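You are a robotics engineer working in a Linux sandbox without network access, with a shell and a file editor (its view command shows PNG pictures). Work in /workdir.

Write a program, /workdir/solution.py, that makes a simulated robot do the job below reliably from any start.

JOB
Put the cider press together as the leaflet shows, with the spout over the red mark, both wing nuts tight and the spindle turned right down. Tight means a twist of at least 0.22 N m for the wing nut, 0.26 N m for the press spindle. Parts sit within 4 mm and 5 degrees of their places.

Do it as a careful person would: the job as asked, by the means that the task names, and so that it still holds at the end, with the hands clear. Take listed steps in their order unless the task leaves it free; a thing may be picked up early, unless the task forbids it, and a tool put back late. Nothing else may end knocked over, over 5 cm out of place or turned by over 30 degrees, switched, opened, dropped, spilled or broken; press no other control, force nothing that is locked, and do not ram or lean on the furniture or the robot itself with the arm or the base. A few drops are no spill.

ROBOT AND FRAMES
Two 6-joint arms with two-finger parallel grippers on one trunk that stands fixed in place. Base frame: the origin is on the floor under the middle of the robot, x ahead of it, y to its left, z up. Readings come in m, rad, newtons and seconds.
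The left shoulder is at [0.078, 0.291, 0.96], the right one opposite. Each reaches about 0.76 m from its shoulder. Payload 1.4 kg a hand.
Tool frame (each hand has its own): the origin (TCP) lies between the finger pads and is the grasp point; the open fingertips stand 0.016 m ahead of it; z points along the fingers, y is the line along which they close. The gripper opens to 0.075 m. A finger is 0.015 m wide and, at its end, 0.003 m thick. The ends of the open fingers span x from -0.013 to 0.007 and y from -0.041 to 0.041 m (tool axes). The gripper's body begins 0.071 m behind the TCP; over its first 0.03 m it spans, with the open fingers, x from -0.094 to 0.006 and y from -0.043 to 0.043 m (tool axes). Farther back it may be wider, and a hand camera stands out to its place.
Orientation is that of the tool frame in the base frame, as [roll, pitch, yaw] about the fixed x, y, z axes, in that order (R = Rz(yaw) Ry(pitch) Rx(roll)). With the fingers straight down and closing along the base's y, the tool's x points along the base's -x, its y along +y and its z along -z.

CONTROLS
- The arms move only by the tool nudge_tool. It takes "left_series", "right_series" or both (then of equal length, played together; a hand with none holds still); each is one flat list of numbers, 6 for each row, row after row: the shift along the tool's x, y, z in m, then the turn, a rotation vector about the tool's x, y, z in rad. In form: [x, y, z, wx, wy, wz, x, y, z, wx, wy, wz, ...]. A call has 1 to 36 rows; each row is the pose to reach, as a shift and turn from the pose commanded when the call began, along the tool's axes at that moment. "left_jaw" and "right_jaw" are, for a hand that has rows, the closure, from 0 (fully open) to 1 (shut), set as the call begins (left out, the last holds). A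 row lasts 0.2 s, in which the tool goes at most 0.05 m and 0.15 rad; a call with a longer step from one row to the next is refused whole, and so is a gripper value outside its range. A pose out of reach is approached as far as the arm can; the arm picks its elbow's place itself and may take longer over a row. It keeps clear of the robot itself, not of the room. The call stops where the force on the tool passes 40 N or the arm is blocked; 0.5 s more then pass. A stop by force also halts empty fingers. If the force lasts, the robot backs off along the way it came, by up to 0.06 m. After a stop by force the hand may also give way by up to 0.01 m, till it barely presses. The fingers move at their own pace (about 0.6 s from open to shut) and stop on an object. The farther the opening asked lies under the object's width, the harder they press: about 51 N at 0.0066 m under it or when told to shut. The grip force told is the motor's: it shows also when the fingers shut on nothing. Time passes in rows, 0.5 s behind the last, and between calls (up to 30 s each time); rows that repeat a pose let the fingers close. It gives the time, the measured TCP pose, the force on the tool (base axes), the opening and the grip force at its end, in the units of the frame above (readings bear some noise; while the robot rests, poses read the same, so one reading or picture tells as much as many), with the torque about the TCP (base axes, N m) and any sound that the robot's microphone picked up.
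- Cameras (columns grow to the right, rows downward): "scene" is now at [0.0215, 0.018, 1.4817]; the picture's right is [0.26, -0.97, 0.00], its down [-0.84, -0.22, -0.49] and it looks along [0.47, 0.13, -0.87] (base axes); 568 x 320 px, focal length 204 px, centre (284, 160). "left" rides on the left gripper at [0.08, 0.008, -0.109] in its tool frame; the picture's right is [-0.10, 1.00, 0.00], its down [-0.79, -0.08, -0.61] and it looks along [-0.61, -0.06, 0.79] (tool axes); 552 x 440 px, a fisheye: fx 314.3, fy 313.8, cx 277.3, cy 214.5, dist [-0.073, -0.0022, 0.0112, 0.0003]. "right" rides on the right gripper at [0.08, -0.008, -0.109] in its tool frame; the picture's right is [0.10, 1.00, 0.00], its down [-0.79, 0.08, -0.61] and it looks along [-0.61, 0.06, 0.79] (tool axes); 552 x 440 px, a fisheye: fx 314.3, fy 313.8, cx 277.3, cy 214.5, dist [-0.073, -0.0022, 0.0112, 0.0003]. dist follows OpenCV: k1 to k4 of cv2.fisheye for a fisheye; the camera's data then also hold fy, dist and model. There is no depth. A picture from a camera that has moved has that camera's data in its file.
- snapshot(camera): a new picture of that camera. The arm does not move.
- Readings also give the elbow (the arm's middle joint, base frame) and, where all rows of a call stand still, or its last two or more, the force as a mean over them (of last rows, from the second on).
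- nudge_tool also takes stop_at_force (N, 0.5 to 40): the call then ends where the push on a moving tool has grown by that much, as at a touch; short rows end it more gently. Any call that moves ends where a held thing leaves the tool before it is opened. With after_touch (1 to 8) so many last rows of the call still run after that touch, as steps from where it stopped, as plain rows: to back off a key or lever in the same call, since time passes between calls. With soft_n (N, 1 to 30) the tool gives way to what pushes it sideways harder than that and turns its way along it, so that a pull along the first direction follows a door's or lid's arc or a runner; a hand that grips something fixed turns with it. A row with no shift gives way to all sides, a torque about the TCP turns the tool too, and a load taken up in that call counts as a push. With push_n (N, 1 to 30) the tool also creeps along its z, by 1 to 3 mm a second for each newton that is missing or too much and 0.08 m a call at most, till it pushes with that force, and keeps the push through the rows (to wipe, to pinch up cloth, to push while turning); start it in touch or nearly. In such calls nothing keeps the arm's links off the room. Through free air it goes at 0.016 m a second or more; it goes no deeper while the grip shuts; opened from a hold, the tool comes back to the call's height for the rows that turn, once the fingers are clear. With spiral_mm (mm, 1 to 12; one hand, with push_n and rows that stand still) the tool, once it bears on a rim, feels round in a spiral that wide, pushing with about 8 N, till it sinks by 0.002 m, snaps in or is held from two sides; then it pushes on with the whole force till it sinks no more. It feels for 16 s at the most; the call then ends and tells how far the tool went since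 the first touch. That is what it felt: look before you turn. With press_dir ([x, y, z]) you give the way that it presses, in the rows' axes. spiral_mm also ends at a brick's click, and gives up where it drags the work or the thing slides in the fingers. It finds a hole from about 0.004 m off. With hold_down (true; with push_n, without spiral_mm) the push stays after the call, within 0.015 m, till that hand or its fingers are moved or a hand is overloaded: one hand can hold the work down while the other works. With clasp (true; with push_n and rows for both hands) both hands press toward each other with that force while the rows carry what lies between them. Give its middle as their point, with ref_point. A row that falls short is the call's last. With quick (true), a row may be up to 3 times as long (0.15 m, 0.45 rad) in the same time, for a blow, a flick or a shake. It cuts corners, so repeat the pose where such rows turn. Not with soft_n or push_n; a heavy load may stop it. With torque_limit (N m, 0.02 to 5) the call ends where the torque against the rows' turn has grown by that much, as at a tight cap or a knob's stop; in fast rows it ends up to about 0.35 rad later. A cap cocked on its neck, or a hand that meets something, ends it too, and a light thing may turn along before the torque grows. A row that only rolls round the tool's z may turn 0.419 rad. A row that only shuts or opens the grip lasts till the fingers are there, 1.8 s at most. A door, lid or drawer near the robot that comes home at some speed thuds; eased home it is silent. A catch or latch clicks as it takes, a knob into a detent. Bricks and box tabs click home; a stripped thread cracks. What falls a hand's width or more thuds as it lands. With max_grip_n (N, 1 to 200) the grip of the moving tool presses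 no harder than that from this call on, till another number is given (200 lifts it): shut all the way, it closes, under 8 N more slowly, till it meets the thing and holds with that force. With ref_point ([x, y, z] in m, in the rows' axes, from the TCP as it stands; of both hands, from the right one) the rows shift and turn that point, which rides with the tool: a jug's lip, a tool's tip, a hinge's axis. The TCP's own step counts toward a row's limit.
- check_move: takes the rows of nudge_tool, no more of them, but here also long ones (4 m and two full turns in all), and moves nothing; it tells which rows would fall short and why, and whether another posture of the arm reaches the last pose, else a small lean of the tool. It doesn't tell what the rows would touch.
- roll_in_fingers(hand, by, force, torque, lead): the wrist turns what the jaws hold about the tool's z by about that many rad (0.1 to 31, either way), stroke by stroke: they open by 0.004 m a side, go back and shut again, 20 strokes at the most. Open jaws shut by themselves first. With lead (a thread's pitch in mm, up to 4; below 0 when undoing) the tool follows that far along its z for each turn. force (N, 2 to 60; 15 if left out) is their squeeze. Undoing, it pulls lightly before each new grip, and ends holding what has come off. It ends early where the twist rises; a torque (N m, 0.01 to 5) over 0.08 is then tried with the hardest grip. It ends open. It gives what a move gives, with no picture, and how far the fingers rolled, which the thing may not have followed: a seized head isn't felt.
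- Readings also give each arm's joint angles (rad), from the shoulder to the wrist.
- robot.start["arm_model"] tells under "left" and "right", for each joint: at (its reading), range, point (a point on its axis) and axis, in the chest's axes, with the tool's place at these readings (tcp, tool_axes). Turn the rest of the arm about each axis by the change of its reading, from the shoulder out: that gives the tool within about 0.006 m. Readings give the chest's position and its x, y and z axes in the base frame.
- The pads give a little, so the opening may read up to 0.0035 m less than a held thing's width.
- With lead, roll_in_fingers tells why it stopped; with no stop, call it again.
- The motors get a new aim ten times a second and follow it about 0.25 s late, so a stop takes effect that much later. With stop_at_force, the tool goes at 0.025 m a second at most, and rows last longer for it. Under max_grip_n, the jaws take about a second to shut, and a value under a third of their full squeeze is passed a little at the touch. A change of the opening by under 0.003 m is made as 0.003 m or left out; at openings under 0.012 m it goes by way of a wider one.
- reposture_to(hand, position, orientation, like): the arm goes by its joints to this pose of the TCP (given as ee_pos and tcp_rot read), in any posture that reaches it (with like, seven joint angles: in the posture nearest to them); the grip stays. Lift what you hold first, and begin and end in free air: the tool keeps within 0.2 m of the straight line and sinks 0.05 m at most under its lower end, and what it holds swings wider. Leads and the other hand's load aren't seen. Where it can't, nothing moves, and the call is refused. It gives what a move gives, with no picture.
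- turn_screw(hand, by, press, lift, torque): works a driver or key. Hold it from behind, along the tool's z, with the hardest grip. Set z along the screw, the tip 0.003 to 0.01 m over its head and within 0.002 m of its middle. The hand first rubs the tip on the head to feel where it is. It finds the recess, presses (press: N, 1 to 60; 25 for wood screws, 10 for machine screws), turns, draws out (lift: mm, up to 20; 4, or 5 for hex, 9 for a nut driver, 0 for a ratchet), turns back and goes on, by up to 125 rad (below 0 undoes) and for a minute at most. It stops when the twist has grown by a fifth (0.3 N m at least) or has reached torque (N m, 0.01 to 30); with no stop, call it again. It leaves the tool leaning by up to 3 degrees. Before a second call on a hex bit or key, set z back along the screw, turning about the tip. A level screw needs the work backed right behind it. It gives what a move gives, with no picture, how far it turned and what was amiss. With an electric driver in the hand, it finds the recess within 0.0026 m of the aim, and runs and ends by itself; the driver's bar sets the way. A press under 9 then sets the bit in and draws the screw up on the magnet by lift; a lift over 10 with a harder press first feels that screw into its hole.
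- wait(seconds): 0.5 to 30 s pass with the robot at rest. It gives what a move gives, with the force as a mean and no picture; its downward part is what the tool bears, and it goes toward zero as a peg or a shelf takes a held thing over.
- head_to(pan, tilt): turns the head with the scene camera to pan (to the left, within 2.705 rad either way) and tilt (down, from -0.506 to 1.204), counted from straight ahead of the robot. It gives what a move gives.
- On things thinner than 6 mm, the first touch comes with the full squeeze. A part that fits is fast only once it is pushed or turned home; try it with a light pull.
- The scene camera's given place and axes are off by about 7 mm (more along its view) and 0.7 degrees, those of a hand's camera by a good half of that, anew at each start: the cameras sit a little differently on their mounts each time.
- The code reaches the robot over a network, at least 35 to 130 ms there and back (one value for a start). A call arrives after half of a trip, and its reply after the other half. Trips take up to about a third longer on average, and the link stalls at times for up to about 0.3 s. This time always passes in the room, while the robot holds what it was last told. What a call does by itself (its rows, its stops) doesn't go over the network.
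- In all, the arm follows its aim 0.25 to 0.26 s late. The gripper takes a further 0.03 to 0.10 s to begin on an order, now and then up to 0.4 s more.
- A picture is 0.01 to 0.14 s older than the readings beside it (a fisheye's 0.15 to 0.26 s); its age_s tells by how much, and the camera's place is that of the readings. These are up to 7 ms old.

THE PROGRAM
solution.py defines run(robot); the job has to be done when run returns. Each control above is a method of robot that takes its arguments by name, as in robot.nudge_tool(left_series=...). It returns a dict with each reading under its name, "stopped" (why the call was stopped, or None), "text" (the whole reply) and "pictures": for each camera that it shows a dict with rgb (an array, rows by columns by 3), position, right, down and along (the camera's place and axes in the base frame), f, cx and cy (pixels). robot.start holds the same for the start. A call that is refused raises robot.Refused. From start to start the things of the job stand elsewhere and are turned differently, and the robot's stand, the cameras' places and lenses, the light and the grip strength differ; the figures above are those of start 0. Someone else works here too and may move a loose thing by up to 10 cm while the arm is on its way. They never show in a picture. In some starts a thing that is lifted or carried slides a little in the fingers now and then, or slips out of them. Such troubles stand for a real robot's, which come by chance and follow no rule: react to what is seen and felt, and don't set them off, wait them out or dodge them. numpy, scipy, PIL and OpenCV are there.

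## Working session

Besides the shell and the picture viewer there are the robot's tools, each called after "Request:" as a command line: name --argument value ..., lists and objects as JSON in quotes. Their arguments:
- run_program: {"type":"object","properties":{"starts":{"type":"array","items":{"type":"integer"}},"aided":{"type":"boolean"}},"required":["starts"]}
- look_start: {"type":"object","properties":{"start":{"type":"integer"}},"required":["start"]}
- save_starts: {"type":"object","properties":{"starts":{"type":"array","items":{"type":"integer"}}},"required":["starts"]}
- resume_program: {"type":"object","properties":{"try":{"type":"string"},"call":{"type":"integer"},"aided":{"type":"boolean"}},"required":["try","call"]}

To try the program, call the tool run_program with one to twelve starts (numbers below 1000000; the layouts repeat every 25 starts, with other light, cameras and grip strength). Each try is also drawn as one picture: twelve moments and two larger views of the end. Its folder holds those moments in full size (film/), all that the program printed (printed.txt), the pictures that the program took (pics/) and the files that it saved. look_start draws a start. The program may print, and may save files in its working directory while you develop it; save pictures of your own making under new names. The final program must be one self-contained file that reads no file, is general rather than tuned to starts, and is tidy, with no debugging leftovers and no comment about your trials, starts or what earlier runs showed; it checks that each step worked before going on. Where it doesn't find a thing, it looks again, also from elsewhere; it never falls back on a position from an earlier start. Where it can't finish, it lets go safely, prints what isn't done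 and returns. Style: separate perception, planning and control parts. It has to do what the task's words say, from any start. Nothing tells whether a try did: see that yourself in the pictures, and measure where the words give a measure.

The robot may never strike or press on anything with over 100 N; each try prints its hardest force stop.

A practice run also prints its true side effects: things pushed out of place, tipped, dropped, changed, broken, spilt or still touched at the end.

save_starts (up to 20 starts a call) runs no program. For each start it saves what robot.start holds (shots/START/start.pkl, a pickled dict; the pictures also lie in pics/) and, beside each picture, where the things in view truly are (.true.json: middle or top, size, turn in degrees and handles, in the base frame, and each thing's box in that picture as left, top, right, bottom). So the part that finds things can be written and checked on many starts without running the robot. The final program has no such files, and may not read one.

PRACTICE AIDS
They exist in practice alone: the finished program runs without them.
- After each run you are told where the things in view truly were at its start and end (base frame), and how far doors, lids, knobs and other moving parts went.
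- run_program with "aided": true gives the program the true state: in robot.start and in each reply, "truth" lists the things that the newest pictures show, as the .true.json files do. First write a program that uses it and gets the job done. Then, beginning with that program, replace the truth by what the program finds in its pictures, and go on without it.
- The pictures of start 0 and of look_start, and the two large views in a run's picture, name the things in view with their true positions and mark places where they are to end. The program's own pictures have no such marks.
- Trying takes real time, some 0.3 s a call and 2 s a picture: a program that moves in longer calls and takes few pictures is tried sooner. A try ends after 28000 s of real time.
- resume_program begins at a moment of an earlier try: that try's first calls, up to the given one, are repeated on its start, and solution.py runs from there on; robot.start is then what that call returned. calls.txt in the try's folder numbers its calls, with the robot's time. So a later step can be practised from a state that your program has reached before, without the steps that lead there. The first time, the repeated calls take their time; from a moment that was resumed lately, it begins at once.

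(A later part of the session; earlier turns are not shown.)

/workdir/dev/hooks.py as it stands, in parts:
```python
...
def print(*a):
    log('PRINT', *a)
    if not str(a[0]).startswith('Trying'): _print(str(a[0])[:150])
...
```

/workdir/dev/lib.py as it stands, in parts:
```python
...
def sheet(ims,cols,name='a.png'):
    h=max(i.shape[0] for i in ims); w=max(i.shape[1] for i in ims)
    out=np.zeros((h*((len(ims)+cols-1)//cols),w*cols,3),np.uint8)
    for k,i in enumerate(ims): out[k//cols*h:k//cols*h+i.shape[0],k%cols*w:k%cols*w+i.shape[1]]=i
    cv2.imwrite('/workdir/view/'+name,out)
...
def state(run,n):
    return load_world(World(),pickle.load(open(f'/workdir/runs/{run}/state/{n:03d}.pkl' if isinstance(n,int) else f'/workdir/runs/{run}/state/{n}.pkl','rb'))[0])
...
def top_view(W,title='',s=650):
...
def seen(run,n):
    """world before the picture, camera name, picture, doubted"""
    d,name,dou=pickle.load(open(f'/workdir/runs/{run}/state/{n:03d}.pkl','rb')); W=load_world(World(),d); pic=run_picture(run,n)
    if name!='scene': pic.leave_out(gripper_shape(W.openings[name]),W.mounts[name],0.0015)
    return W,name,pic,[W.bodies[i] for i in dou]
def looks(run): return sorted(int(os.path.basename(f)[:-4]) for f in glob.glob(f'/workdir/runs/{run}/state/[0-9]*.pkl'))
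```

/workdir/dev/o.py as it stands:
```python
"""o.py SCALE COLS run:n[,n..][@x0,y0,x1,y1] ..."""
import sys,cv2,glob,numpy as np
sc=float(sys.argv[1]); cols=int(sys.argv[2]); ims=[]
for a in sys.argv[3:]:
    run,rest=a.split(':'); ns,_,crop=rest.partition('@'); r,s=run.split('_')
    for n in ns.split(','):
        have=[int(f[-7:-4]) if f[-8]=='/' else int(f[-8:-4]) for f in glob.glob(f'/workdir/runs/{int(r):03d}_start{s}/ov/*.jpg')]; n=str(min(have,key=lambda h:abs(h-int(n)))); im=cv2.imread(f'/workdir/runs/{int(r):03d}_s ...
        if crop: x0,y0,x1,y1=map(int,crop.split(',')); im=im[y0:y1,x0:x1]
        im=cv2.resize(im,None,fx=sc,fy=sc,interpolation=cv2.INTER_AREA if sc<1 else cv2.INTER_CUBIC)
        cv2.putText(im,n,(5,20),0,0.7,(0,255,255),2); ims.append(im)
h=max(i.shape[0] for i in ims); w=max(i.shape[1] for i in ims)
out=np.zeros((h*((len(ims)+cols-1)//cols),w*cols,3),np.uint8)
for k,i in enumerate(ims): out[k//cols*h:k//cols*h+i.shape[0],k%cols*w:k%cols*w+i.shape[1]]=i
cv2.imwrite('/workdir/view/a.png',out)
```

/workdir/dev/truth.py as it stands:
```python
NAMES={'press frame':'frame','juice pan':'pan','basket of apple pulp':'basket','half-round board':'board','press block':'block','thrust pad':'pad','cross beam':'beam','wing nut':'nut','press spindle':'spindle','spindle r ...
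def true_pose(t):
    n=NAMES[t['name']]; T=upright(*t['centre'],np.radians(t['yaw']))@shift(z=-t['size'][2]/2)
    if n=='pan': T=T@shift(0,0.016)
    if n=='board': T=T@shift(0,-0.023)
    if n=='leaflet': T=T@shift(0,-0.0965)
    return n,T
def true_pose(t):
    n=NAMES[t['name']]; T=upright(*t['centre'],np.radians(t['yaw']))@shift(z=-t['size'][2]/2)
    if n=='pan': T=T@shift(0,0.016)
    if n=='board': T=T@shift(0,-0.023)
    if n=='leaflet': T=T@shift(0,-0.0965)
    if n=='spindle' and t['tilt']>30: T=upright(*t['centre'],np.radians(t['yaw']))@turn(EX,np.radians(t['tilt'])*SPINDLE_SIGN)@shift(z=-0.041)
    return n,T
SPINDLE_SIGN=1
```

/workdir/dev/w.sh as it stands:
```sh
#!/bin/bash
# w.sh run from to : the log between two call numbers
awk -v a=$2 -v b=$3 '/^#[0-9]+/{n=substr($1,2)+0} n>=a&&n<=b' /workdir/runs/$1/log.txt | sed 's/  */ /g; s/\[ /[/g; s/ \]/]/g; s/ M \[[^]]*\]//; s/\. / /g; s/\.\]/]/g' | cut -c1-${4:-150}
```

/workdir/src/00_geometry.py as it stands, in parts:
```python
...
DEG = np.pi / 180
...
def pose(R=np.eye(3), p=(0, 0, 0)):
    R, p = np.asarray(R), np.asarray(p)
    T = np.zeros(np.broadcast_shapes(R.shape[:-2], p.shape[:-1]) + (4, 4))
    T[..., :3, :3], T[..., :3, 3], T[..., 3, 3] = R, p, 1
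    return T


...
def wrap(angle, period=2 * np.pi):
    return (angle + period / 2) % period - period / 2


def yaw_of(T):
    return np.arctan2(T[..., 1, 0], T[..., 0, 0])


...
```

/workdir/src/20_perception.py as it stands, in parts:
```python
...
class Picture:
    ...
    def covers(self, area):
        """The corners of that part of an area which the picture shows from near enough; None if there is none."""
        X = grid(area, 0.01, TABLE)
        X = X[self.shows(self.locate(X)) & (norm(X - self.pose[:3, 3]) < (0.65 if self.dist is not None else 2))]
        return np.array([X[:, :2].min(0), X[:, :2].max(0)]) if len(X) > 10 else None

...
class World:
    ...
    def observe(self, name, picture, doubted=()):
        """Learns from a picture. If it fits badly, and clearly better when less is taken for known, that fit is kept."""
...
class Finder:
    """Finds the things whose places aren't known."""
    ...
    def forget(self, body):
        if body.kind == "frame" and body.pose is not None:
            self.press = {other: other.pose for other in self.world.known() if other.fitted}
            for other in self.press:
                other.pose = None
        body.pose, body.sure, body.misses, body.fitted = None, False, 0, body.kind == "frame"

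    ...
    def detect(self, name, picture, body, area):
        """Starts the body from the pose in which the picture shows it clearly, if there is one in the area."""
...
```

```bash
cd /workdir && ./dev/w.sh 031_start186 26 60 200; cat dev/hooks.py; cat dev/full.py
```

```text
#27 77s l n22 [-414.3 435.3 -301.9] [-28.6 -12 4.7] {'jaw': 0.0} F [2 2 1] w 75.0 
#28 82s r n21 [-134.7 505.4 192] [9 -54.4 -110.3] {'jaw': 0.0} F [-12 0 0] w 75.0 
 see#29 lea0.97(1.2mm,0.1) bea0.96 nut0.69(1.6mm,1.2) 0.1s
> search #29 right FLPBBRBBBSPNN [62 -40 95] 
== saved survey29 call 29
> survey done at 82s real 137 cpu 27 
> barred spindle (2s)
> haul spindle l w9 lean 50 c3.3 hop [8.3 11.3 0] 5.7 (3s)
#30 93s r n21 [277.8 88.5 -473] [-8.7 54.1 110.2] {'jaw': 0.0} F [-2 3 -3] w 75.0 
#31 99s l n26 [75.1 -623.2 248.1] [55.2 -46.3 116] {'jaw': 0.68} F [0 0 1] w 23.7 
 see#32 fra0.60 bea0.64 res0.93 boa0.69 boa0.68 spi0.43(1.9mm,1.1) pad0.56 nut0.34 nut0.42 0.4s
#33 101s l n3 [6.5 -5.3 8.5] [-0.2 -0.6 0.8] F [10 -2 -2] w 23.7 
#34 102s l n4 [8.7 -4.6 7.6] [-0.1 -0.1 0] F [-11 3 2] w 23.7 
#35 103s l n2 [0.8 -1.5 0.9] [0.1 -0 -0] F [10 -1 0] w 23.7 
 see#36 fra0.66 bea0.84(1.2mm,0.2) res0.56 spi0.52 pad0.80 1.1s
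#37 105s l n2 [-2.2 -0.5 -0.6] [0.1 -0 0.5] F [12 -1 -1] w 23.5 
#38 106s l n1 [0 0 0] [0 0 0] {'jaw': 1.0} F [-11 2 1] w 9.0 
#39 110s l n15 [10.2 7.4 -6.7] [-3.6 2.2 -3.7] F [0 0 2] w 9.0 
#40 111s l n2 [1.9 -4.9 -2.5] [1 0.7 0.1] F [-14 1 2] w 9.0 
#41 112s l n1 [0 0 0] [0 0 0] {'jaw': 0.68} F [-10 0 2] w 23.9 
#42 113s l n5 [-21.4 11.6 -19.7] [0.1 -0.2 0.2] F [11 -2 -2] w 23.9 
 see#43 fra0.63(1.1mm,0.1) bea0.67 res0.49 spi0.35(3.5mm,3.1) pad0.41 nut0.33 nut0.38 1.9s
> haul spindle [-14.5 160.7 7] yaw -163 tilt 83.2 TRUE [-7 163 7] yaw -157 tilt 84 
> transfer pan l w3 lean 23 final True 
#44 120s l n17 [139.6 -222.5 -309.4] [-22.9 33.8 -64.1] {'jaw': 0.75} F [3 1 -2] w 19.1 
 see#45 fra0.55(1.5mm,0.1) lea0.57 pan0.63(2.2mm,0.3) bas0.67 bea0.67(1.2mm,0.1) spi0.34(1.5mm,0.3) 0.6s
#46 122s l n4 [12.9 1.4 14.7] [-0.4 0.2 -0.6] F [0 0 3] w 19.1 
#47 124s l n5 [0.8 -0.7 20.4] [0 -0.1 -0.2] F [-5 -1 6] w 19.1 
#48 125s l n2 [-1.4 0.3 -0.1] [-0 -0.2 0.1] F [-5 0 5] w 19.1 
 see#49 fra0.52 lea0.65 pan0.59 bea0.53 0.3s
#50 126s l n2 [-0.8 1.1 0.5] [-0 -0.3 0.2] F [2 1 1] w 19.1 
#51 127s l n1 [0 0 0] [0 0 0] {'jaw': 1.0} F [0 0 2] w 3.2 
#52 129s l n6 [-15.7 0.4 -26.1] [-0 -0.5 -0.2] F [3 1 -6] w 3.2 
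 see#53 fra0.55 lea0.71 pan*0.58(3.8mm,2.8) bea0.65 0.4s
#54 137s l n26 [-65 -280.5 10.4] [30.7 -0.6 65] F [-2 1 0] w 3.2 
 see#55 fra0.55 lea0.72(1.7mm,0.1) pan*0.59(1.5mm,0.7) bea0.84(1.2mm,0.0) res0.29 boa0.85 boa0.86 blo0.85 pad0.96 1.5s
#56 140s l n5 [0.9 -2.6 11.5] [-0.4 -1.2 0.1] F [0 0 -1] w 3.2 
#57 141s l n3 [-0.6 -0.4 0.8] [-0 -0.4 -0.1] F [5 -3 -4] w 3.2 
#58 142s l n3 [-2.1 0.7 -0.6] [-0.1 -0.1 0.2] F [-1 2 -6] w 3.2 
 see#59 fra0.57 pan*0.59(2.8mm,0.3) bea0.86 res0.28 boa0.85 boa0.85 blo0.80 pad0.95 0.7s
#60 144s l n3 [-3 -0.6 -0.1] [0.1 -0.2 0.2] F [0 1 -4] w 3.2 
 see#61 fra0.57 pan*0.59(0.5mm,0.1) bea0.81 res0.24 boa0.85 boa0.85 blo0.82 pad0.94 0.7s
> line_up [-0.3 0 36.1] yaw 0 tilt 0.0 


# ---- dev hooks: logging, overlays, state dumps
import pickle, os, time, traceback
np.set_printoptions(precision=1, suppress=True, linewidth=200)
exec(open('/workdir/dev/truth.py').read())
LOGF = open('log.txt', 'w', buffering=1)
_print = print
def log(*a): _print(*a, file=LOGF)
def print(*a):
    log('PRINT', *a)
    if not str(a[0]).startswith('Trying'): _print(str(a[0])[:150])
T0 = time.time()
def overlay(pic, items, scale=2):
    im = np.clip(255 * (pic.rgb[:, :, ::-1] / 255.) ** 0.75, 0, 255).astype(np.uint8)
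    im = cv2.resize(im, None, fx=scale, fy=scale, interpolation=cv2.INTER_CUBIC)
    for i, (shape, M) in enumerate(items):
        o = Outline(pic, shape, M, items[:i] + items[i + 1:])
        if not len(o): continue
        px, n, off, w = o.match(M, 1.5)
        for p, ww in zip((px + 0.5) * scale - 0.5, w):
            u, v = int(round(p[0])), int(round(p[1]))
            im[max(v - 1, 0):v + 1, max(u - 1, 0):u + 1] = (0, 255, 0) if ww > 0.3 else (255, 0, 255)
    return im
SEEN = {}
class Spy:
    def __init__(s, robot, n=0): s.r = robot; s.start = robot.start; s.Refused = robot.Refused; s.n = n; s.truth = None; s.t = 0; s.verbose = False
    def __getattr__(s, name):
        def call(**k):
            r = getattr(s.r, name)(**k); s.n += 1; s.t = r.get('time', s.t)
            if name == 'snapshot': s.truth = r.get('truth'); s.last = r; SEEN.update({(t['name'], tuple(np.round(t['centre'], 2))): t for t in s.truth or [] if t['name'] in NAMES})
            side = 'left' if 'left_series' in k or k.get('hand') == 'left' else 'right'
            if name in ('nudge_tool', 'roll_in_fingers'):
                rows = np.array(k.get(side + '_series', [0] * 6)).reshape(-1, 6)
                o = {a.replace(side + '_', ''): (round(b, 2) if isinstance(b, float) else b) for a, b in k.items() if 'series' not in a and a != 'press_dir'}
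                extra = [l for l in r['text'].split('\n') if not l.startswith(('left', 'right', 'time', 'chest', 'head'))]
                log(f"#{s.n} {s.t:.0f}s {side[0]} n{len(rows)}", rows[-1, :3] * 1e3, rows[-1, 3:] / DEG, o or '', 'F', np.array(r[side + '_force']).round().astype(int), 'M', r[side + '_moment'], 'w', round(r[side + '_gripper_width'] * 1e3, 1), (r['stopped'] or '')[:60], r.get('sound') or '', [e[:80] for e in extra if not e.startswith('stopped')] or '')
            if s.verbose and name != 'snapshot': log('   TEXT', r['text'][:0], {k: v for k, v in r.items() if not k.startswith(('left_', 'right_', 'chest', 'head', 'time', 'text', 'pictures', 'truth')) and v})
            return r
        return call
os.makedirs('ov', exist_ok=True); os.makedirs('state', exist_ok=True)
SPY = None
def dump_world(W): return dict(faults={s: a.faults for s, a in W.arms.items()}, mounts=W.mounts, joints=W.joints, openings=W.openings, head=W.head_fault, cov=W.covariance.astype(np.float64), bodies=[{k: v for k, v in vars(b).items() if k != 'shape'} for b in W.bodies])
def load_world(W, d):
    for s, a in W.arms.items(): a.faults = d['faults'][s]
    W.mounts, W.joints, W.openings, W.head_fault, W.covariance = d['mounts'], d['joints'], d['openings'], d['head'], np.pad(d['cov'], (0, len(W.covariance) - len(d['cov'])))
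    for b, v in zip(W.bodies, d['bodies']): vars(b).update(v)
_observe = World.observe
def observe(W, name, picture, doubted=()):
    only = doubted
    before = {b: W.place_of(b) for b in W.known()}; t = time.process_time()
    pickle.dump((dump_world(W), name, [W.bodies.index(b) for b in only or []]), open(f'state/{SPY.n:03d}.pkl', 'wb'))
    _observe(W, name, picture, only)
    log(f'  see#{SPY.n}', ' '.join(f"{b.kind[:3]}{'*' * bool(b.hand)}{b.support:.2f}" + (f"({gap(before[b], W.place_of(b))[0] * 1e3:.1f}mm,{gap(before[b], W.place_of(b))[1] / DEG:.1f})" if b.hand or gap(before[b], W.place_of(b))[0] > 0.001 else '') for b in W.known() if b.support is not None), f'{time.process_time() - t:.1f}s')
    cv2.imwrite(f'ov/{SPY.n:03d}.jpg', overlay(picture, [(b.shape, M) for b, (M, _) in W.expected(name, picture).items()])[:700], [cv2.IMWRITE_JPEG_QUALITY, 88])
World.observe = observe
def truth_report(W, kinds):
    tr = SPY.truth or []
    for t in tr:
        if NAMES.get(t['name']) in kinds and t['tilt'] < 30:
            n, T = true_pose(t); b = min(W.all(n), key=lambda b: gap(W.place_of(b), T)[0]); F = [true_pose(u)[1] for u in tr if u['name'] == 'press frame'] or [W['frame'].pose]
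            log('  TRUE', n, 'in frame', (inv(F[0]) @ T)[:3, 3] * 1e3, round(yaw_of(inv(F[0]) @ T) / DEG), 'tilt', t['tilt'], 'est', (inv(W['frame'].pose) @ W.place_of(b))[:3, 3] * 1e3, round(yaw_of(inv(W['frame'].pose) @ W.place_of(b)) / DEG))
def save(A, tag):
    pickle.dump((dump_world(A.world), {s: {k: v.usable if k == 'field' else v for k, v in vars(h).items() if k in ('aim', 'reading', 'nominal_mount', 'opening', 'force', 'moment', 'field')} for s, h in A.hands.items()}, A.world.ground, SPY.n, getattr(A, 'extra', None)), open(f'state/{tag}.pkl', 'wb'))
    log('== saved', tag, 'call', SPY.n)
def restore(robot, path):
    global SPY
    w, hands, table, n, extra = pickle.load(open(path, 'rb'))
    SPY = Spy(robot, n); SPY.start = pickle.load(open('/workdir/shots/0/start.pkl', 'rb'))
    A = Assembly(SPY); load_world(A.world, w); A.world.ground = table; A.extra = extra
    for s, h in A.hands.items():
        h.field.usable = hands[s].pop('field', h.field.usable); vars(h).update(hands[s])
    return A
def begin(robot):
    global SPY
    SPY = Spy(robot)
    return Assembly(SPY)
def rel(A, b):
    T = inv(A.world['frame'].pose) @ A.world.place_of(b); return f"{(T[:3, 3] * 1e3).round(1)} yaw {yaw_of(T) / DEG:.0f} tilt {tilt_of(T) / DEG:.1f}"
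def true_rel(A, b):
    tr = [true_pose(t) for t in SPY.truth or [] if t['name'] in NAMES]; F = [T for n, T in tr if n == 'frame'] or [A.world['frame'].pose]
    mine = [T for n, T in tr if n == b.kind]
    if not mine or b.pose is None: return ''
    T = inv(F[0]) @ min(mine, key=lambda T: gap(T, A.world.place_of(b))[0]); return f"TRUE {(T[:3, 3] * 1e3).round().astype(int)} yaw {yaw_of(T) / DEG:.0f} tilt {tilt_of(T) / DEG:.0f}"
def traced(cls, name, show):
    f = getattr(cls, name)
    def g(s, *a, **k):
        t = time.process_time()
        try: r = f(s, *a, **k)
        except Trouble as e: log(f'!! {name}: {e}'); raise
        text = show(s, r, *a)
        if text: log(f'> {name}', text, f'({time.process_time() - t:.0f}s)' if cls is not Assembly and time.process_time() - t > 1.5 else '')
        return r
    setattr(cls, name, g)
def gtext(side, g, T=np.eye(4)): return f'{side[0]} w{g.width * 1e3:.0f} lean {180 - tilt_of(T @ g.pose) / DEG:.0f}'
traced(Planner, 'transfer', lambda s, r, b, *a: b.kind + ' ' + (gtext(r.side, r.grasp, b.pose) + f' final {r.final}' if r else 'NONE'))
traced(Planner, 'righting', lambda s, r, b: f'{b.kind} from {tilt_of(b.pose) / DEG:.0f} ' + (gtext(r.side, r.grasp, b.pose) + f' to {tilt_of(r.goal) / DEG:.0f}' if r else 'NONE'))
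traced(Planner, 'stroke', lambda s, r, b, *a: gtext(r[0], r[1]) + f' run {r[2] / DEG:.0f}')
traced(Route, 'find', lambda s, r: '')
traced(Assembly, 'line_up', lambda s, r, h, b, *a: rel(s, b))
traced(Assembly, 'enters', lambda s, r, h, b, *a: f'{r} ' + rel(s, b))
traced(Assembly, 'let_go', lambda s, r, h, b, *a: f'{b.kind} ' + rel(s, b) + ' ' + true_rel(s, b))
traced(Assembly, 'see_screw', lambda s, r, h, b, *a: rel(s, b) + ' ' + true_rel(s, b))
traced(Assembly, 'twist', lambda s, r, h, b, *a: f'{r[0] / DEG:.0f} of {a[0] / DEG:.0f} limit {a[2]} firm {r[1]}')
traced(Assembly, 'keep_at', lambda s, r, task, b, *a: (save(s, f'fit{s.world.bodies.index(b)}'), f'{b.kind} done at {SPY.t:.0f}s real {time.time() - T0:.0f} cpu {time.process_time():.0f}')[1] if task == s.fit else '')
def htext(r, b):
    if not r: return b.kind + ' NONE'
    D = r.way[-1]; m = apply(b.pose, b.shape.middle)
    return b.kind + ' ' + gtext(r.side, r.grasp, b.pose) + f" c{r.grasp.cost:.1f} {'hop' if r.way[1, 2, 3] > 0.01 else 'drag'} {(apply(D, m) - m) * 1e3} {yaw_of(D) / DEG:.1f}"
traced(Planner, 'haul', lambda s, r, b, *a: htext(r, b))
traced(Planner, 'handle', lambda s, r, b: b.kind + ' ' + (gtext(r[0], r[1], b.pose) if r else 'NONE'))
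traced(Assembly, 'shift_home', lambda s, r, h, b: f'{b.kind} ' + rel(s, b) + ' ' + true_rel(s, b))
traced(Assembly, 'straighten', lambda s, r, b: f'{b.kind} {r} ' + rel(s, b) + ' ' + true_rel(s, b))
traced(Assembly, 'centred', lambda s, r, h, b, *a: f'{r} ' + rel(s, b))
traced(Planner, 'hemmed', lambda s, r, *a: 'yes' if r else '')
traced(Planner, 'barred', lambda s, r, b: b.kind if r else '')
traced(Assembly, 'haul', lambda s, r, b, h: f'{b.kind} ' + rel(s, b) + ' ' + true_rel(s, b))
traced(Assembly, 'screw_down', lambda s, r, b: f'{r}')
def codes(W): return ''.join('.' if b.pose is None else b.kind[0].upper() if b.sure else b.kind[0] for b in W.bodies[:-1])
traced(Finder, 'search', lambda s, r, n, p: f'#{SPY.n} {n} {codes(s.world)} {(p.pose[:3, 3] * 100).round().astype(int)}')
traced(Assembly, 'survey', lambda s, r, *a: (save(s, f'survey{SPY.n}'), f'done at {SPY.t:.0f}s real {time.time() - T0:.0f} cpu {time.process_time():.0f}')[1])


def run(robot):
    try: begin(robot).build()
    except Exception: log(traceback.format_exc()); print(traceback.format_exc()[-150:])
    import resource; log('rss', resource.getrusage(0).ru_maxrss // 1024)
```

```bash
cd /workdir && python dev/o.py 0.6 3 31_186:32,36,43,45,55,59 && grep -n "haul\|barred" runs/031_start186/log.txt | head -30; cat runs/031_start186/printed.txt | head -30
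```

```text
35:> barred spindle (2s)
36:> haul spindle l w9 lean 50 c3.3 hop [ 8.3 11.3  0. ] 5.7 (3s)
51:> haul spindle [-14.5 160.7   7. ] yaw -163 tilt 83.2 TRUE [ -7 163   7] yaw -157 tilt 84 
87:> barred spindle (2s)
88:> haul spindle l w9 lean 40 c3.0 hop [19.2 14.2  0. ] 5.9 (2s)
102:> haul spindle [-18.  182.9   6.9] yaw -155 tilt 82.1 TRUE [-19 177   7] yaw -155 tilt 84 
134:> barred spindle 
135:> haul spindle l w9 lean 46 c3.1 hop [-139.1  124.8    0. ] -15.8 (2s)
148:> haul spindle [-140.3   33.     6.7] yaw -171 tilt 84.5 TRUE [-139   33    7] yaw -175 tilt 84 
946:> haul spindle l w9 lean 24 c2.4 hop [-116.2   65.6    0. ] 29.1 (3s)
959:> haul spindle [-175.2  -72.5    5.9] yaw -147 tilt 81.1 TRUE [-172  -74    7] yaw -146 tilt 84 
961:> haul spindle l w14 lean 11 c1.0 hop [-50.7   9.5   0. ] 56.2 (3s)
974:> haul spindle [-162.4  -88.3    5.6] yaw -90 tilt 83.8 TRUE [-159  -90    7] yaw -90 tilt 84 
The press is put together, and both nuts and the spindle are tight.
```

View /workdir/view/a.png

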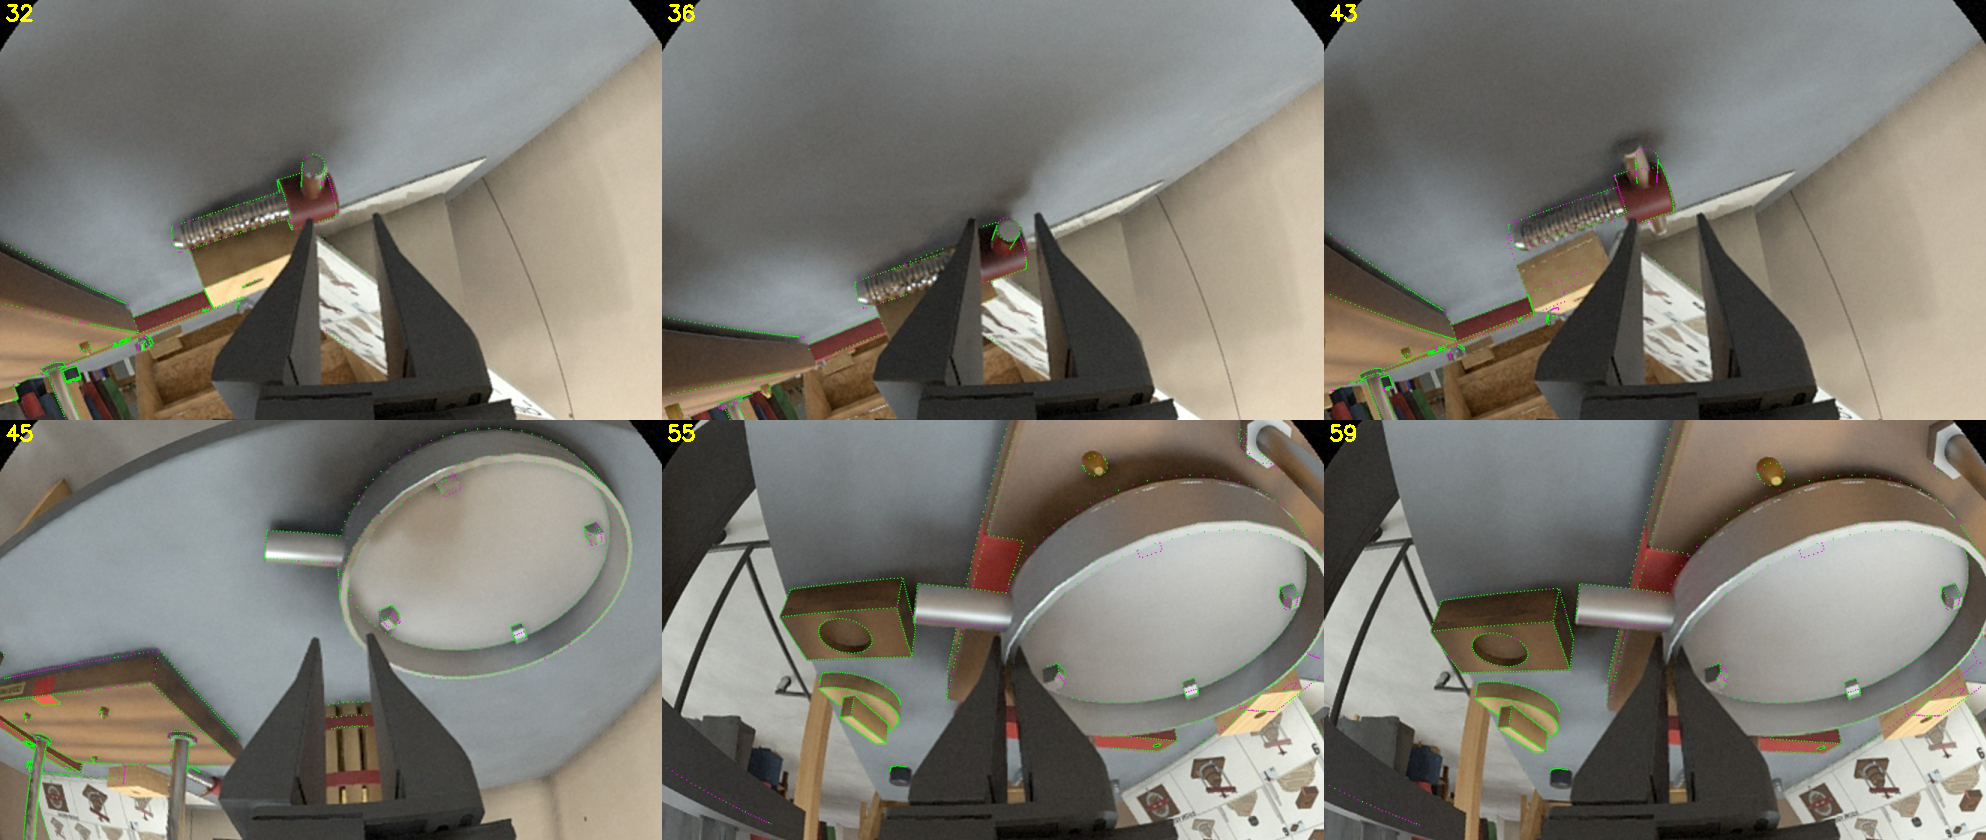

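```bash
cd /workdir; ls runs/031_start186/ runs/031_start186/pics | head -30; grep -n "PINCHES" -A22 src/10_models.py | head -60; grep -n "LOOSE\|WEAK" src/*.py
```

```text
runs/031_start186/:
calls.txt
film
film.png
log.txt
ov
pics
printed.txt
solution.py
state

runs/031_start186/pics:
000_left.json
000_left.png
000_right.json
000_right.png
000_scene.json
000_scene.png
003_left.json
003_left.png
006_left.json
006_left.png
007_right.json
007_right.png
009_right.json
009_right.png
012_scene.json
012_scene.png
015_right.json
015_right.png
210:PINCHES = dict(
211-    pan=round_pinches(24, PAN_RIM, 0.016, 0.003),
212-    basket=round_pinches(20, BASKET_RIM, 0.082, 0.007),
213-    board=[((x, RIB_Y, 0.024), EY, 0.012, 15 * abs(x)) for x in (-0.018, -0.009, 0, 0.009, 0.018)]
214-    + [((0, RIB_Y, 0.026), EX, 0.056, 1.0), ((0, 0.023, 0.006), EY, 0.044, LOOSE)]
215-    + [((x, y, 0.007), EZ, 0.014, LOOSE) for x, y in ((-0.012, 0.007), (0.012, 0.007), (-0.012, 0.036), (0.012, 0.036))],
216-    block=[((0, y, 0.012), EX, 0.044, 15 * abs(y)) for y in (-0.02, -0.01, 0, 0.01, 0.02)]
217-    + [((0, y, 0.014), EX, 0.044, LOOSE) for y in (-0.028, 0.028)]
218-    + [((x, y, 0.011), EZ, 0.022, LOOSE) for x in (-0.01, 0.01) for y in (-0.024, 0.024)],
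219-    pad=round_pinches(12, 0, 0.016, 0.03),
220-    beam=[((x, 0, 0.009), EY, 0.032, 20 * abs(x) if abs(x) < 0.05 else WEAK) for x in np.arange(-7, 8) * 0.015]
221-    + [((0.02, y, 0.009), EZ, 0.018, LOOSE) for y in (-0.006, 0.006)],
222-    nut=[((0, 0, 0.0055), rotation(a * EZ) @ EY, 0.018, abs(a)) for a in np.arange(-2, 3) * 0.25]
223-    + [((0, 0, 0.015), EX, 0.04, 0.2)] + [((0, y, 0.012), EX, 0.04, LOOSE) for y in (-0.002, 0.002)],
224-    spindle=[((0, 0, SPINDLE_TOP - 0.009), EY, 0.026, 0.3)]
225-    + [((0, 0, z), rotation(a * EZ) @ EX, 0.014, 0.6 - 8 * z if z > 0.02 else WEAK)
226-       for z in (0.008, 0.018, 0.028, 0.038, 0.048) for a in np.arange(-3, 4) * 0.2]
227-    + [((x, 0, BAR_Z), rotation(a * EX) @ EZ, 0.009, LOOSE) for x in (-0.028, 0.028) for a in np.arange(-3, 4) * 0.2])
228-
229-# How a screw is turned: the pitch, the height over the table at which it is home, and the pinches across its axis,
230-# each with the fingers' yaw, the height of their lowest corner, how far above that they bear, and the width.
231-Thread = namedtuple("Thread", "pitch home twists")
232-THREADS = dict(
src/10_models.py:208:# A LOOSE pinch doesn't hold the part true enough to fit it, and a WEAK one only serves to drag it.
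src/10_models.py:209:LOOSE, WEAK = 2.0, 5.0
src/10_models.py:214:    + [((0, RIB_Y, 0.026), EX, 0.056, 1.0), ((0, 0.023, 0.006), EY, 0.044, LOOSE)]
src/10_models.py:215:    + [((x, y, 0.007), EZ, 0.014, LOOSE) for x, y in ((-0.012, 0.007), (0.012, 0.007), (-0.012, 0.036), (0.012, 0.036))],
src/10_models.py:217:    + [((0, y, 0.014), EX, 0.044, LOOSE) for y in (-0.028, 0.028)]
src/10_models.py:218:    + [((x, y, 0.011), EZ, 0.022, LOOSE) for x in (-0.01, 0.01) for y in (-0.024, 0.024)],
src/10_models.py:220:    beam=[((x, 0, 0.009), EY, 0.032, 20 * abs(x) if abs(x) < 0.05 else WEAK) for x in np.arange(-7, 8) * 0.015]
src/10_models.py:221:    + [((0.02, y, 0.009), EZ, 0.018, LOOSE) for y in (-0.006, 0.006)],
src/10_models.py:223:    + [((0, 0, 0.015), EX, 0.04, 0.2)] + [((0, y, 0.012), EX, 0.04, LOOSE) for y in (-0.002, 0.002)],
src/10_models.py:225:    + [((0, 0, z), rotation(a * EZ) @ EX, 0.014, 0.6 - 8 * z if z > 0.02 else WEAK)
src/10_models.py:227:    + [((x, 0, BAR_Z), rotation(a * EX) @ EZ, 0.009, LOOSE) for x in (-0.028, 0.028) for a in np.arange(-3, 4) * 0.2])
src/30_planning.py:58:def grasps_of(kind, below=LOOSE):
src/30_planning.py:66:    return select(grasps, (apply(grasps.pose, [EYE])[:, 0, 2] > 2 * shape.middle[2] + 0.018) | (below > LOOSE))
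src/30_planning.py:322:                grasps, goals = grasps_of(body.kind, WEAK), np.vstack([goals, self.higher_lies(body, 30)])
src/30_planning.py:356:        grasps, spots = grasps_of(body.kind, WEAK), self.higher_lies(body, 400)
src/30_planning.py:406:        rise = np.where((grasps.cost < WEAK) & (self.rng.random(count) < 0.6), HOP, 0.002)
```

```bash
cd /workdir && cat dev/lib.py; cat dev/u8.py; cat dev/truth.py
```

```text
"""dev helpers: loads the production sources into this namespace"""
import glob,pickle,json,time,sys,os
for _f in sorted(glob.glob('/workdir/src/[0-9]*.py')): exec(compile(open(_f).read(),_f,'exec'))
exec(open('/workdir/dev/truth.py').read())
np.set_printoptions(precision=3,suppress=True,linewidth=170)
def overlay(pic,items,scale=2,crop=None):
    im=np.clip(255*(pic.rgb[:,:,::-1]/255.)**0.75,0,255).astype(np.uint8)
    im=cv2.resize(im,None,fx=scale,fy=scale,interpolation=cv2.INTER_CUBIC)
    for i,(shape,M) in enumerate(items):
        o=Outline(pic,shape,M,items[:i]+items[i+1:])
        if not len(o): continue
        px,n,off,w=o.match(M,1.5)
        for p,ww in zip((px+0.5)*scale-0.5,w):
            u,v=int(round(p[0])),int(round(p[1]))
            im[max(v-1,0):v+1,max(u-1,0):u+1]=(0,255,0) if ww>0.3 else (255,0,255)
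    if crop is not None: im=im[int(crop[1]*scale):int(crop[3]*scale),int(crop[0]*scale):int(crop[2]*scale)]
    return im
def sheet(ims,cols,name='a.png'):
    h=max(i.shape[0] for i in ims); w=max(i.shape[1] for i in ims)
    out=np.zeros((h*((len(ims)+cols-1)//cols),w*cols,3),np.uint8)
    for k,i in enumerate(ims): out[k//cols*h:k//cols*h+i.shape[0],k%cols*w:k%cols*w+i.shape[1]]=i
    cv2.imwrite('/workdir/view/'+name,out)
def read_tool(d,side): return pose(Rotation.from_euler('xyz',d[side+'_tcp_rot']).as_matrix(),d[side+'_ee_pos'])
def start_data(s): return pickle.load(open(f'/workdir/shots/{s%25}/start.pkl','rb'))
def start_truth(s):
    T={}
    for f in glob.glob(f'/workdir/shots/{s%25}/pics/*.true.json'):
        for t in json.load(open(f))['things']: T[t['name'],tuple(t['centre'])]=t
    return list(T.values())
def layout_world(f):
    W=World()
    for t in pickle.load(open(f,'rb')):
        n,T=true_pose(t); b=[b for b in W.all(n) if b.pose is None][0]; W.put(b,T,resting(0.001,0.01))
    for s,a in W.arms.items():
        T=shift(0.22,0.5*a.sign,1.06)@turn(EZ,0.9*a.sign)@turn(EY,np.pi-0.2); W.arm_moved(s,a.ideal_joints(T)[0],OPEN)
    return W
def load_world(W, d):
    for s, a in W.arms.items(): a.faults = d['faults'][s]
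    W.mounts, W.joints, W.openings, W.head_fault, W.covariance = d['mounts'], d['joints'], d['openings'], d['head'], np.pad(d['cov'], (0, len(W.covariance) - len(d['cov'])))
    for b, v in zip(W.bodies, d['bodies']): vars(b).update(v)
    return W
def state(run,n):
    return load_world(World(),pickle.load(open(f'/workdir/runs/{run}/state/{n:03d}.pkl' if isinstance(n,int) else f'/workdir/runs/{run}/state/{n}.pkl','rb'))[0])
def run_picture(run,n):
    """the picture of the snapshot with my call number n"""
    calls=[int(l.split()[0]) for l in open(f'/workdir/runs/{run}/calls.txt') if 'snapshot' in l]
    f=sorted((f for f in glob.glob(f'/workdir/runs/{run}/pics/*.json') if 'true' not in f),key=lambda f:int(os.path.basename(f).split('_')[0]))[-len(calls):][calls.index(n)]
    d=json.load(open(f)); d['rgb']=cv2.imread(f[:-5]+'.png')[:,:,::-1]
    return Picture(d)
def top_view(W,title='',s=650):
    im=np.full((int(0.85*s),int(1.15*s),3),255,np.uint8)
    def px(X): return np.stack([(0.65-X[...,1])*s,(0.9-X[...,0])*s],-1)
    for b in W.known():
        for p in px(apply(W.place_of(b),b.shape.samples[:,0])): cv2.circle(im,(int(p[0]),int(p[1])),0,(0,0,200) if b.kind=='spindle' else (0,0,0))
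    for a in W.arms.values():
        c=px(a.base).astype(int); cv2.circle(im,tuple(c),4,(200,0,0),-1)
        for r in (0.4,0.6): cv2.circle(im,tuple(c),int(r*s),(220,200,200),1)
    cv2.line(im,(0,int(0.74*s)),(2000,int(0.74*s)),(0,150,0)); cv2.putText(im,title,(5,20),0,0.7,(0,0,255),2)
    return im
def truth_files(): return {int(f.split('start')[1].split('/')[0])%25:f for f in sorted(glob.glob('/workdir/runs/*/truth.pkl'))}
def seen(run,n):
    """world before the picture, camera name, picture, doubted"""
    d,name,dou=pickle.load(open(f'/workdir/runs/{run}/state/{n:03d}.pkl','rb')); W=load_world(World(),d); pic=run_picture(run,n)
    if name!='scene': pic.leave_out(gripper_shape(W.openings[name]),W.mounts[name],0.0015)
    return W,name,pic,[W.bodies[i] for i in dou]
def looks(run): return sorted(int(os.path.basename(f)[:-4]) for f in glob.glob(f'/workdir/runs/{run}/state/[0-9]*.pkl'))
exec(open('/workdir/dev/lib.py').read())
run,kind=sys.argv[1:3]; last=None; thr=float(sys.argv[3])
for n in looks(run):
    W=state(run,n); b=W[kind]
    if b.pose is None or W['frame'].pose is None or b.hand: continue
    T=inv(W['frame'].pose)@b.pose
    if last is None or gap(T,last)[0]>thr or (b.support is not None and b.support<0.33): print(n,(T[:3,3]*1e3).round(1),round(yaw_of(T)/DEG),b.support and round(b.support,2)); last=T
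NAMES={'press frame':'frame','juice pan':'pan','basket of apple pulp':'basket','half-round board':'board','press block':'block','thrust pad':'pad','cross beam':'beam','wing nut':'nut','press spindle':'spindle','spindle rest':'rest','leaflet':'leaflet'}
def true_pose(t):
    n=NAMES[t['name']]; T=upright(*t['centre'],np.radians(t['yaw']))@shift(z=-t['size'][2]/2)
    if n=='pan': T=T@shift(0,0.016)
    if n=='board': T=T@shift(0,-0.023)
    if n=='leaflet': T=T@shift(0,-0.0965)
    return n,T
def true_pose(t):
    n=NAMES[t['name']]; T=upright(*t['centre'],np.radians(t['yaw']))@shift(z=-t['size'][2]/2)
    if n=='pan': T=T@shift(0,0.016)
    if n=='board': T=T@shift(0,-0.023)
    if n=='leaflet': T=T@shift(0,-0.0965)
    if n=='spindle' and t['tilt']>30: T=upright(*t['centre'],np.radians(t['yaw']))@turn(EX,np.radians(t['tilt'])*SPINDLE_SIGN)@shift(z=-0.041)
    return n,T
SPINDLE_SIGN=1
```

```bash
cd /workdir && cat > dev/v1.py <<'E'
exec(open('/workdir/dev/lib.py').read())
run='031_start186'
W0=state(run,32); print('rest0',W0['rest'].pose[:3,3],yaw_of(W0['rest'].pose)/DEG,'spindle',W0['spindle'].pose[:3,3])
for n in looks(run):
    if n<30 or n>230: continue
    W,name,pic,dou=seen(run,n); W.observe(name,pic,dou)
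    F=Finder(W); b=W['rest']; m=b.pose[:2,3].copy(); F.forget(b)
    area=pic.covers(m+np.array([[-0.12],[0.12]]))
    if area is not None and F.detect(name,pic,b,area): print(n,(b.pose[:3,3]-W0['rest'].pose[:3,3])*1e3,wrap(yaw_of(b.pose)-yaw_of(W0['rest'].pose),np.pi/2)/DEG,b.support)
sheet([top_view(W0,s=900),top_view(state(run,45),s=900)],2)
E
python dev/v1.py; sed -n 85,150p runs/031_start186/log.txt | cut -c1-170
```

```text
rest0 [0.677 0.033 0.74 ] -93.63285248483551 spindle [0.647 0.088 0.747]
71 [  6.787 -48.54    0.309] 17.14195637178608 0.8361867417534422
131 [  7.315 -51.654   0.107] 17.150645400180274 0.8675495659494539
134 [  7.37  -50.756   0.319] 17.271317592642763 0.8643499355391605
138 [  7.949 -52.296   0.153] 17.19323717373126 0.8650200973088743
140 [  8.002 -52.424   0.151] 17.193262454317118 0.86458909898805
144 [  7.918 -52.393   0.141] 17.231396923728568 0.8693788657164229
148 [  7.641 -52.393   0.134] 17.17173674936565 0.8475760692511423
153 [  7.135 -49.833   0.319] 17.28362064218 0.8615351843490884
173 [  9.224 -54.026   0.083] 16.80745969242776 0.9106909591624724
179 [  9.166 -53.485   0.06 ] 16.87453105961499 0.9185935328464804
182 [  8.588 -51.65    0.004] 16.924019681348046 0.9183200742647387
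191 [  7.885 -53.16    0.099] 16.915752822366624 0.8641570823391966
195 [  7.498 -52.307   0.113] 17.123950562131743 0.8549628014157951
198 [  7.544 -52.182   0.114] 17.116203756365245 0.8640071843114929
200 [  7.51  -51.73    0.075] 17.149869016665463 0.867683306793624
202 [  8.074 -52.259   0.115] 17.11695207359917 0.8695243882015898
204 [  7.43  -52.184   0.105] 17.19999205712736 0.8680321251694691
208 [  7.257 -52.144   0.09 ] 17.006963559398248 0.8603600763524184
210 [  7.796 -52.44    0.052] 17.11685002060431 0.8551137875838812
214 [  7.92  -53.16    0.092] 16.931042399121715 0.850271829021213
218 [  7.134 -50.494   0.306] 17.23324674737372 0.8499850944447281
222 [  7.94  -52.147   0.101] 17.178644242551677 0.8547313529095666
226 [  7.357 -50.889   0.284] 17.200725060470425 0.8523978347241477
230 [  8.049 -52.04    0.094] 17.158432560930166 0.8635095396104278
== saved fit2 call 71
> keep_at pan done at 155s real 241 cpu 48 
> barred spindle (2s)
> haul spindle l w9 lean 40 c3.0 hop [19.2 14.2  0. ] 5.9 (2s)
#72 168s l n27 [  9.9 292.   41.6] [   6.5  -34.8 -160.8] {'jaw': 0.73} F [-11   1   2] M [0.01, -0.02, -0.01] w 19.1   
  see#73 fra0.67 res0.13 spi0.46(5.0mm,6.9) 1.1s
#74 170s l n4 [-11.8  12.4  11.1] [ 0.2 -0.5 -0.3]  F [1 1 2] M [0.0, 0.04, -0.06] w 19.1   
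#75 172s l n5 [-9.2 10.3 11.1] [-0.2 -0.3 -0.2]  F [-1  0  3] M [0.04, 0.04, -0.01] w 19.1   
#76 173s l n2 [-0.6  1.   1.4] [-0.1 -0.2  0. ]  F [-9  0  3] M [-0.03, 0.05, -0.04] w 19.1   
  see#77 fra0.72 res0.12 spi0.36(3.1mm,2.7) 1.1s
#78 175s l n3 [ 4.5 -1.   3.9] [ 0.  -0.1  0.1]  F [-10   2   3] M [-0.04, -0.05, -0.04] w 19.1   
#79 177s l n1 [0. 0. 0.] [0. 0. 0.] {'jaw': 1.0} F [-7  2  2] M [-0.05, 0.04, -0.06] w 9.0   
#80 180s l n15 [-14.2 -17.7   1.4] [ 2.9 -2.9 -4.5]  F [-10   1   4] M [0.02, 0.04, -0.04] w 9.0   
#81 181s l n2 [-0.4  1.3 -0.2] [-0.2 -0.5  0.3]  F [-10   1   4] M [-0.04, -0.03, -0.03] w 9.0   
#82 182s l n1 [0. 0. 0.] [0. 0. 0.] {'jaw': 0.73} F [6 1 2] M [0.04, 0.13, 0.0] w 20.9   
#83 184s l n5 [ 14.3 -15.9 -20.7] [0.2 0.6 0.1]  F [14 -1 -3] M [0.01, 0.02, -0.01] w 20.9   
  see#84 fra0.72 res0.04 spi0.46(1.8mm,2.4) 1.1s
> haul spindle [-18.  182.9   6.9] yaw -155 tilt 82.1 TRUE [-19 177   7] yaw -155 tilt 84 
> transfer basket l w7 lean 22 final True 
#85 190s l n21 [ -81.2   63.7 -196.4] [-24.4  -4.2 111. ] {'jaw': 0.69} F [-1  1 -1] M [-0.02, -0.02, 0.0] w 23.9   
  see#86 fra0.56 lea0.74(1.3mm,0.3) pan0.57 bas0.64 bea0.91 res0.22 spi0.43(1.2mm,1.9) nut0.47 1.4s
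#87 193s l n4 [ 9.1  4.2 17.9] [-0.2  0.8  0.2]  F [-6  0  0] M [-0.02, 0.02, 0.03] w 23.9   
#88 195s l n5 [-1.4 -0.  20.7] [-0.  -0.5  0.2]  F [ 0 -1  2] M [0.0, 0.04, 0.04] w 23.9   
  see#89 fra0.61 lea0.77 pan0.63 bas0.62 bea0.86 res0.17 spi0.49(1.1mm,2.2) nut0.56 1.4s
#90 197s l n2 [3.6 1.2 0.1] [-0.   0.2 -0.2]  F [ 6 -2  3] M [0.06, 0.16, 0.04] w 23.7   
#91 198s l n1 [0. 0. 0.] [0. 0. 0.] {'jaw': 1.0} F [6 0 4] M [-0.09, 0.15, 0.0] w 9.0   
#92 200s l n6 [-14.3  -0.1 -26.6] [-0.2 -0.6 -0.1]  F [  3  -1 -10] M [-0.2, -0.05, -0.04] w 9.0   
  see#93 fra0.54 lea0.81 pan0.59 bas*0.62(2.3mm,2.2) bea0.89 res0.18 spi0.49 nut0.49 1.1s
#94 209s l n21 [  55.  -232.2  -59. ] [19.8 -1.6 41. ]  F [-1  1 -6] M [-0.15, 0.13, -0.02] w 9.0   
  see#95 fra0.65 pan0.60 bas*0.61(1.6mm,0.2) bea0.91 boa0.80 boa0.80 blo0.81 spi0.54 pad0.74(1.0mm,0.6) nut0.58 0.6s
#96 211s l n5 [-0.7  0.7 10.6] [-0.1 -0.9 -0.2]  F [-1  1 -3] M [-0.14, 0.22, -0.05] w 9.0   
#97 212s l n2 [-1.4  0.7  0.9] [-0.1 -0.4 -0.1]  F [ 2 -1 -3] M [-0.11, 0.18, -0.03] w 9.0   
#98 213s l n2 [-0.9  0.5 -0.3] [-0.1 -0.1 -0.1]  F [-6  4 -7] M [-0.13, 0.12, -0.04] w 9.0   
  see#99 fra0.63 pan0.57 bas*0.61(0.5mm,0.1) bea0.92 boa0.83 boa0.83 blo0.84 spi0.54 pad0.74 nut0.56 0.4s
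> line_up [-0.9 -0.  40. ] yaw -54 tilt 0.1 
#100 215s l n5 [ 3.6 -0.6  7.7] [ 0. -0. -0.]  F [ 0  0 -3] M [-0.12, 0.17, 0.01] w 9.0   
  see#101 fra0.62 pan0.55 bas*0.60(0.9mm,0.2) bea0.91 boa0.84 boa0.84 blo0.86 spi0.55 pad0.75 nut0.58 0.4s
> enters True [-0.6  0.4 32.7] yaw -54 tilt 0.2 
#102 217s l n2 [-0.2 -0.7  0.2] [0.1 0.1 0. ]  F [ 0  0 -2] M [-0.08, 0.21, -0.01] w 9.0   
  see#103 fra0.62 pan0.56 bas*0.61(0.0mm,0.0) bea0.91 boa0.83 boa0.83 blo0.86 spi0.55 pad0.75 nut0.59 0.3s
> line_up [-0.6  0.4 32.6] yaw -54 tilt 0.2 
#104 218s l n3 [ 1.7 -0.4  3.5] [ 0.   0.1 -0.1]  F [-6  3  0] M [0.04, 0.3, -0.03] w 9.0   
#105 219s l n2 [-0.8  0.3 -1.9] [ 0.  -0.1  0. ]  F [-6  2 -4] M [-0.01, 0.21, 0.02] w 9.0   
#106 220s l n1 [0. 0. 0.] [0. 0. 0.] {'jaw': 0.69} F [ 0  0 -1] M [0.01, 0.09, 0.01] w 23.0   
#107 222s l n6 [ -7.6   4.7 -39.6] [-0.9 -1.4  0.2]  F [ 1  0 -3] M [-0.03, -0.05, 0.0] w 23.0   
  see#108 fra0.65 lea0.80(1.1mm,0.0) pan0.65 bas0.60 bea0.84 res0.19 boa0.82 boa0.82 blo0.83 spi0.51 pad0.74 nut0.52 1.9s
> let_go basket [-0.5  0.7 30.6] yaw -54 tilt 0.1 TRUE [-1  1 30] yaw 57 tilt 0 
== saved fit3 call 108
> keep_at basket done at 222s real 323 cpu 67 
> barred spindle 
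> haul spindle l w9 lean 46 c3.1 hop [-139.1  124.8    0. ] -15.8 (2s)
#109 232s l n13 [-21.8 269.7 141.4] [-12.1 -17.3  23.6] {'jaw': 0.71} F [-12   2   1] M [0.0, -0.07, 0.05] w 23.0   
  see#110 fra0.70 pan0.50 bas0.57 bea0.55 res0.37 spi0.49(1.1mm,1.3) pad0.43 nut0.34(1.2mm,0.3) nut0.39 1.1s
#111 234s l n4 [ 10.1 -10.6  13. ] [ 0.4 -0.1 -0.1]  F [-11   3   2] M [0.02, -0.04, 0.03] w 23.0   
#112 236s l n5 [10.7 -9.3  9.4] [ 0.4  0.1 -0.2]  F [-5  1  2] M [0.03, 0.02, -0.04] w 23.0   
  see#113 fra0.82 pan0.81 bea0.89 spi0.48 0.9s
#114 238s l n2 [-1.4 -1.4  3. ] [-0.1 -0.1 -0.2]  F [-9  3  3] M [0.02, 0.06, -0.05] w 23.0   
#115 239s l n1 [0. 0. 0.] [0. 0. 0.] {'jaw': 1.0} F [-12   3   3] M [-0.01, 0.02, 0.03] w 8.7   
#116 245s l n30 [ 100.2  -62.9 -137.6] [10.2 -4.5 10.8]  F [-6 -1  4] M [0.01, 0.13, 0.01] w 9.0   
#117 246s l n2 [ 0.1 -1.7  1. ] [ 0.2  0.3 -0.7]  F [-6 -1  5] M [-0.05, 0.09, -0.04] w 9.0   
#118 247s l n1 [0. 0. 0.] [0. 0. 0.] {'jaw': 0.71} F [-6  0  3] M [0.06, 0.06, 0.04] w 22.1   
#119 249s l n5 [-18.   14.1 -18.4] [ 0.1 -0.1 -0. ]  F [ 0  1 -3] M [0.0, -0.05, -0.01] w 22.1   
  see#120 fra0.71(1.7mm,0.3) lea0.68 pan0.66 bea0.66(1.9mm,0.2) res0.12 blo0.65 spi0.45(1.8mm,6.1) nut0.47 1.9s
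> haul spindle [-140.3   33.     6.7] yaw -171 tilt 84.5 TRUE [-139   33    7] yaw -175 tilt 84 
> straighten basket True [ 0.8  1.4 30.7] yaw -54 tilt 0.1 TRUE [-1  1 30] yaw 57 tilt 0 
> transfer board l w12 lean 23 final True 
```

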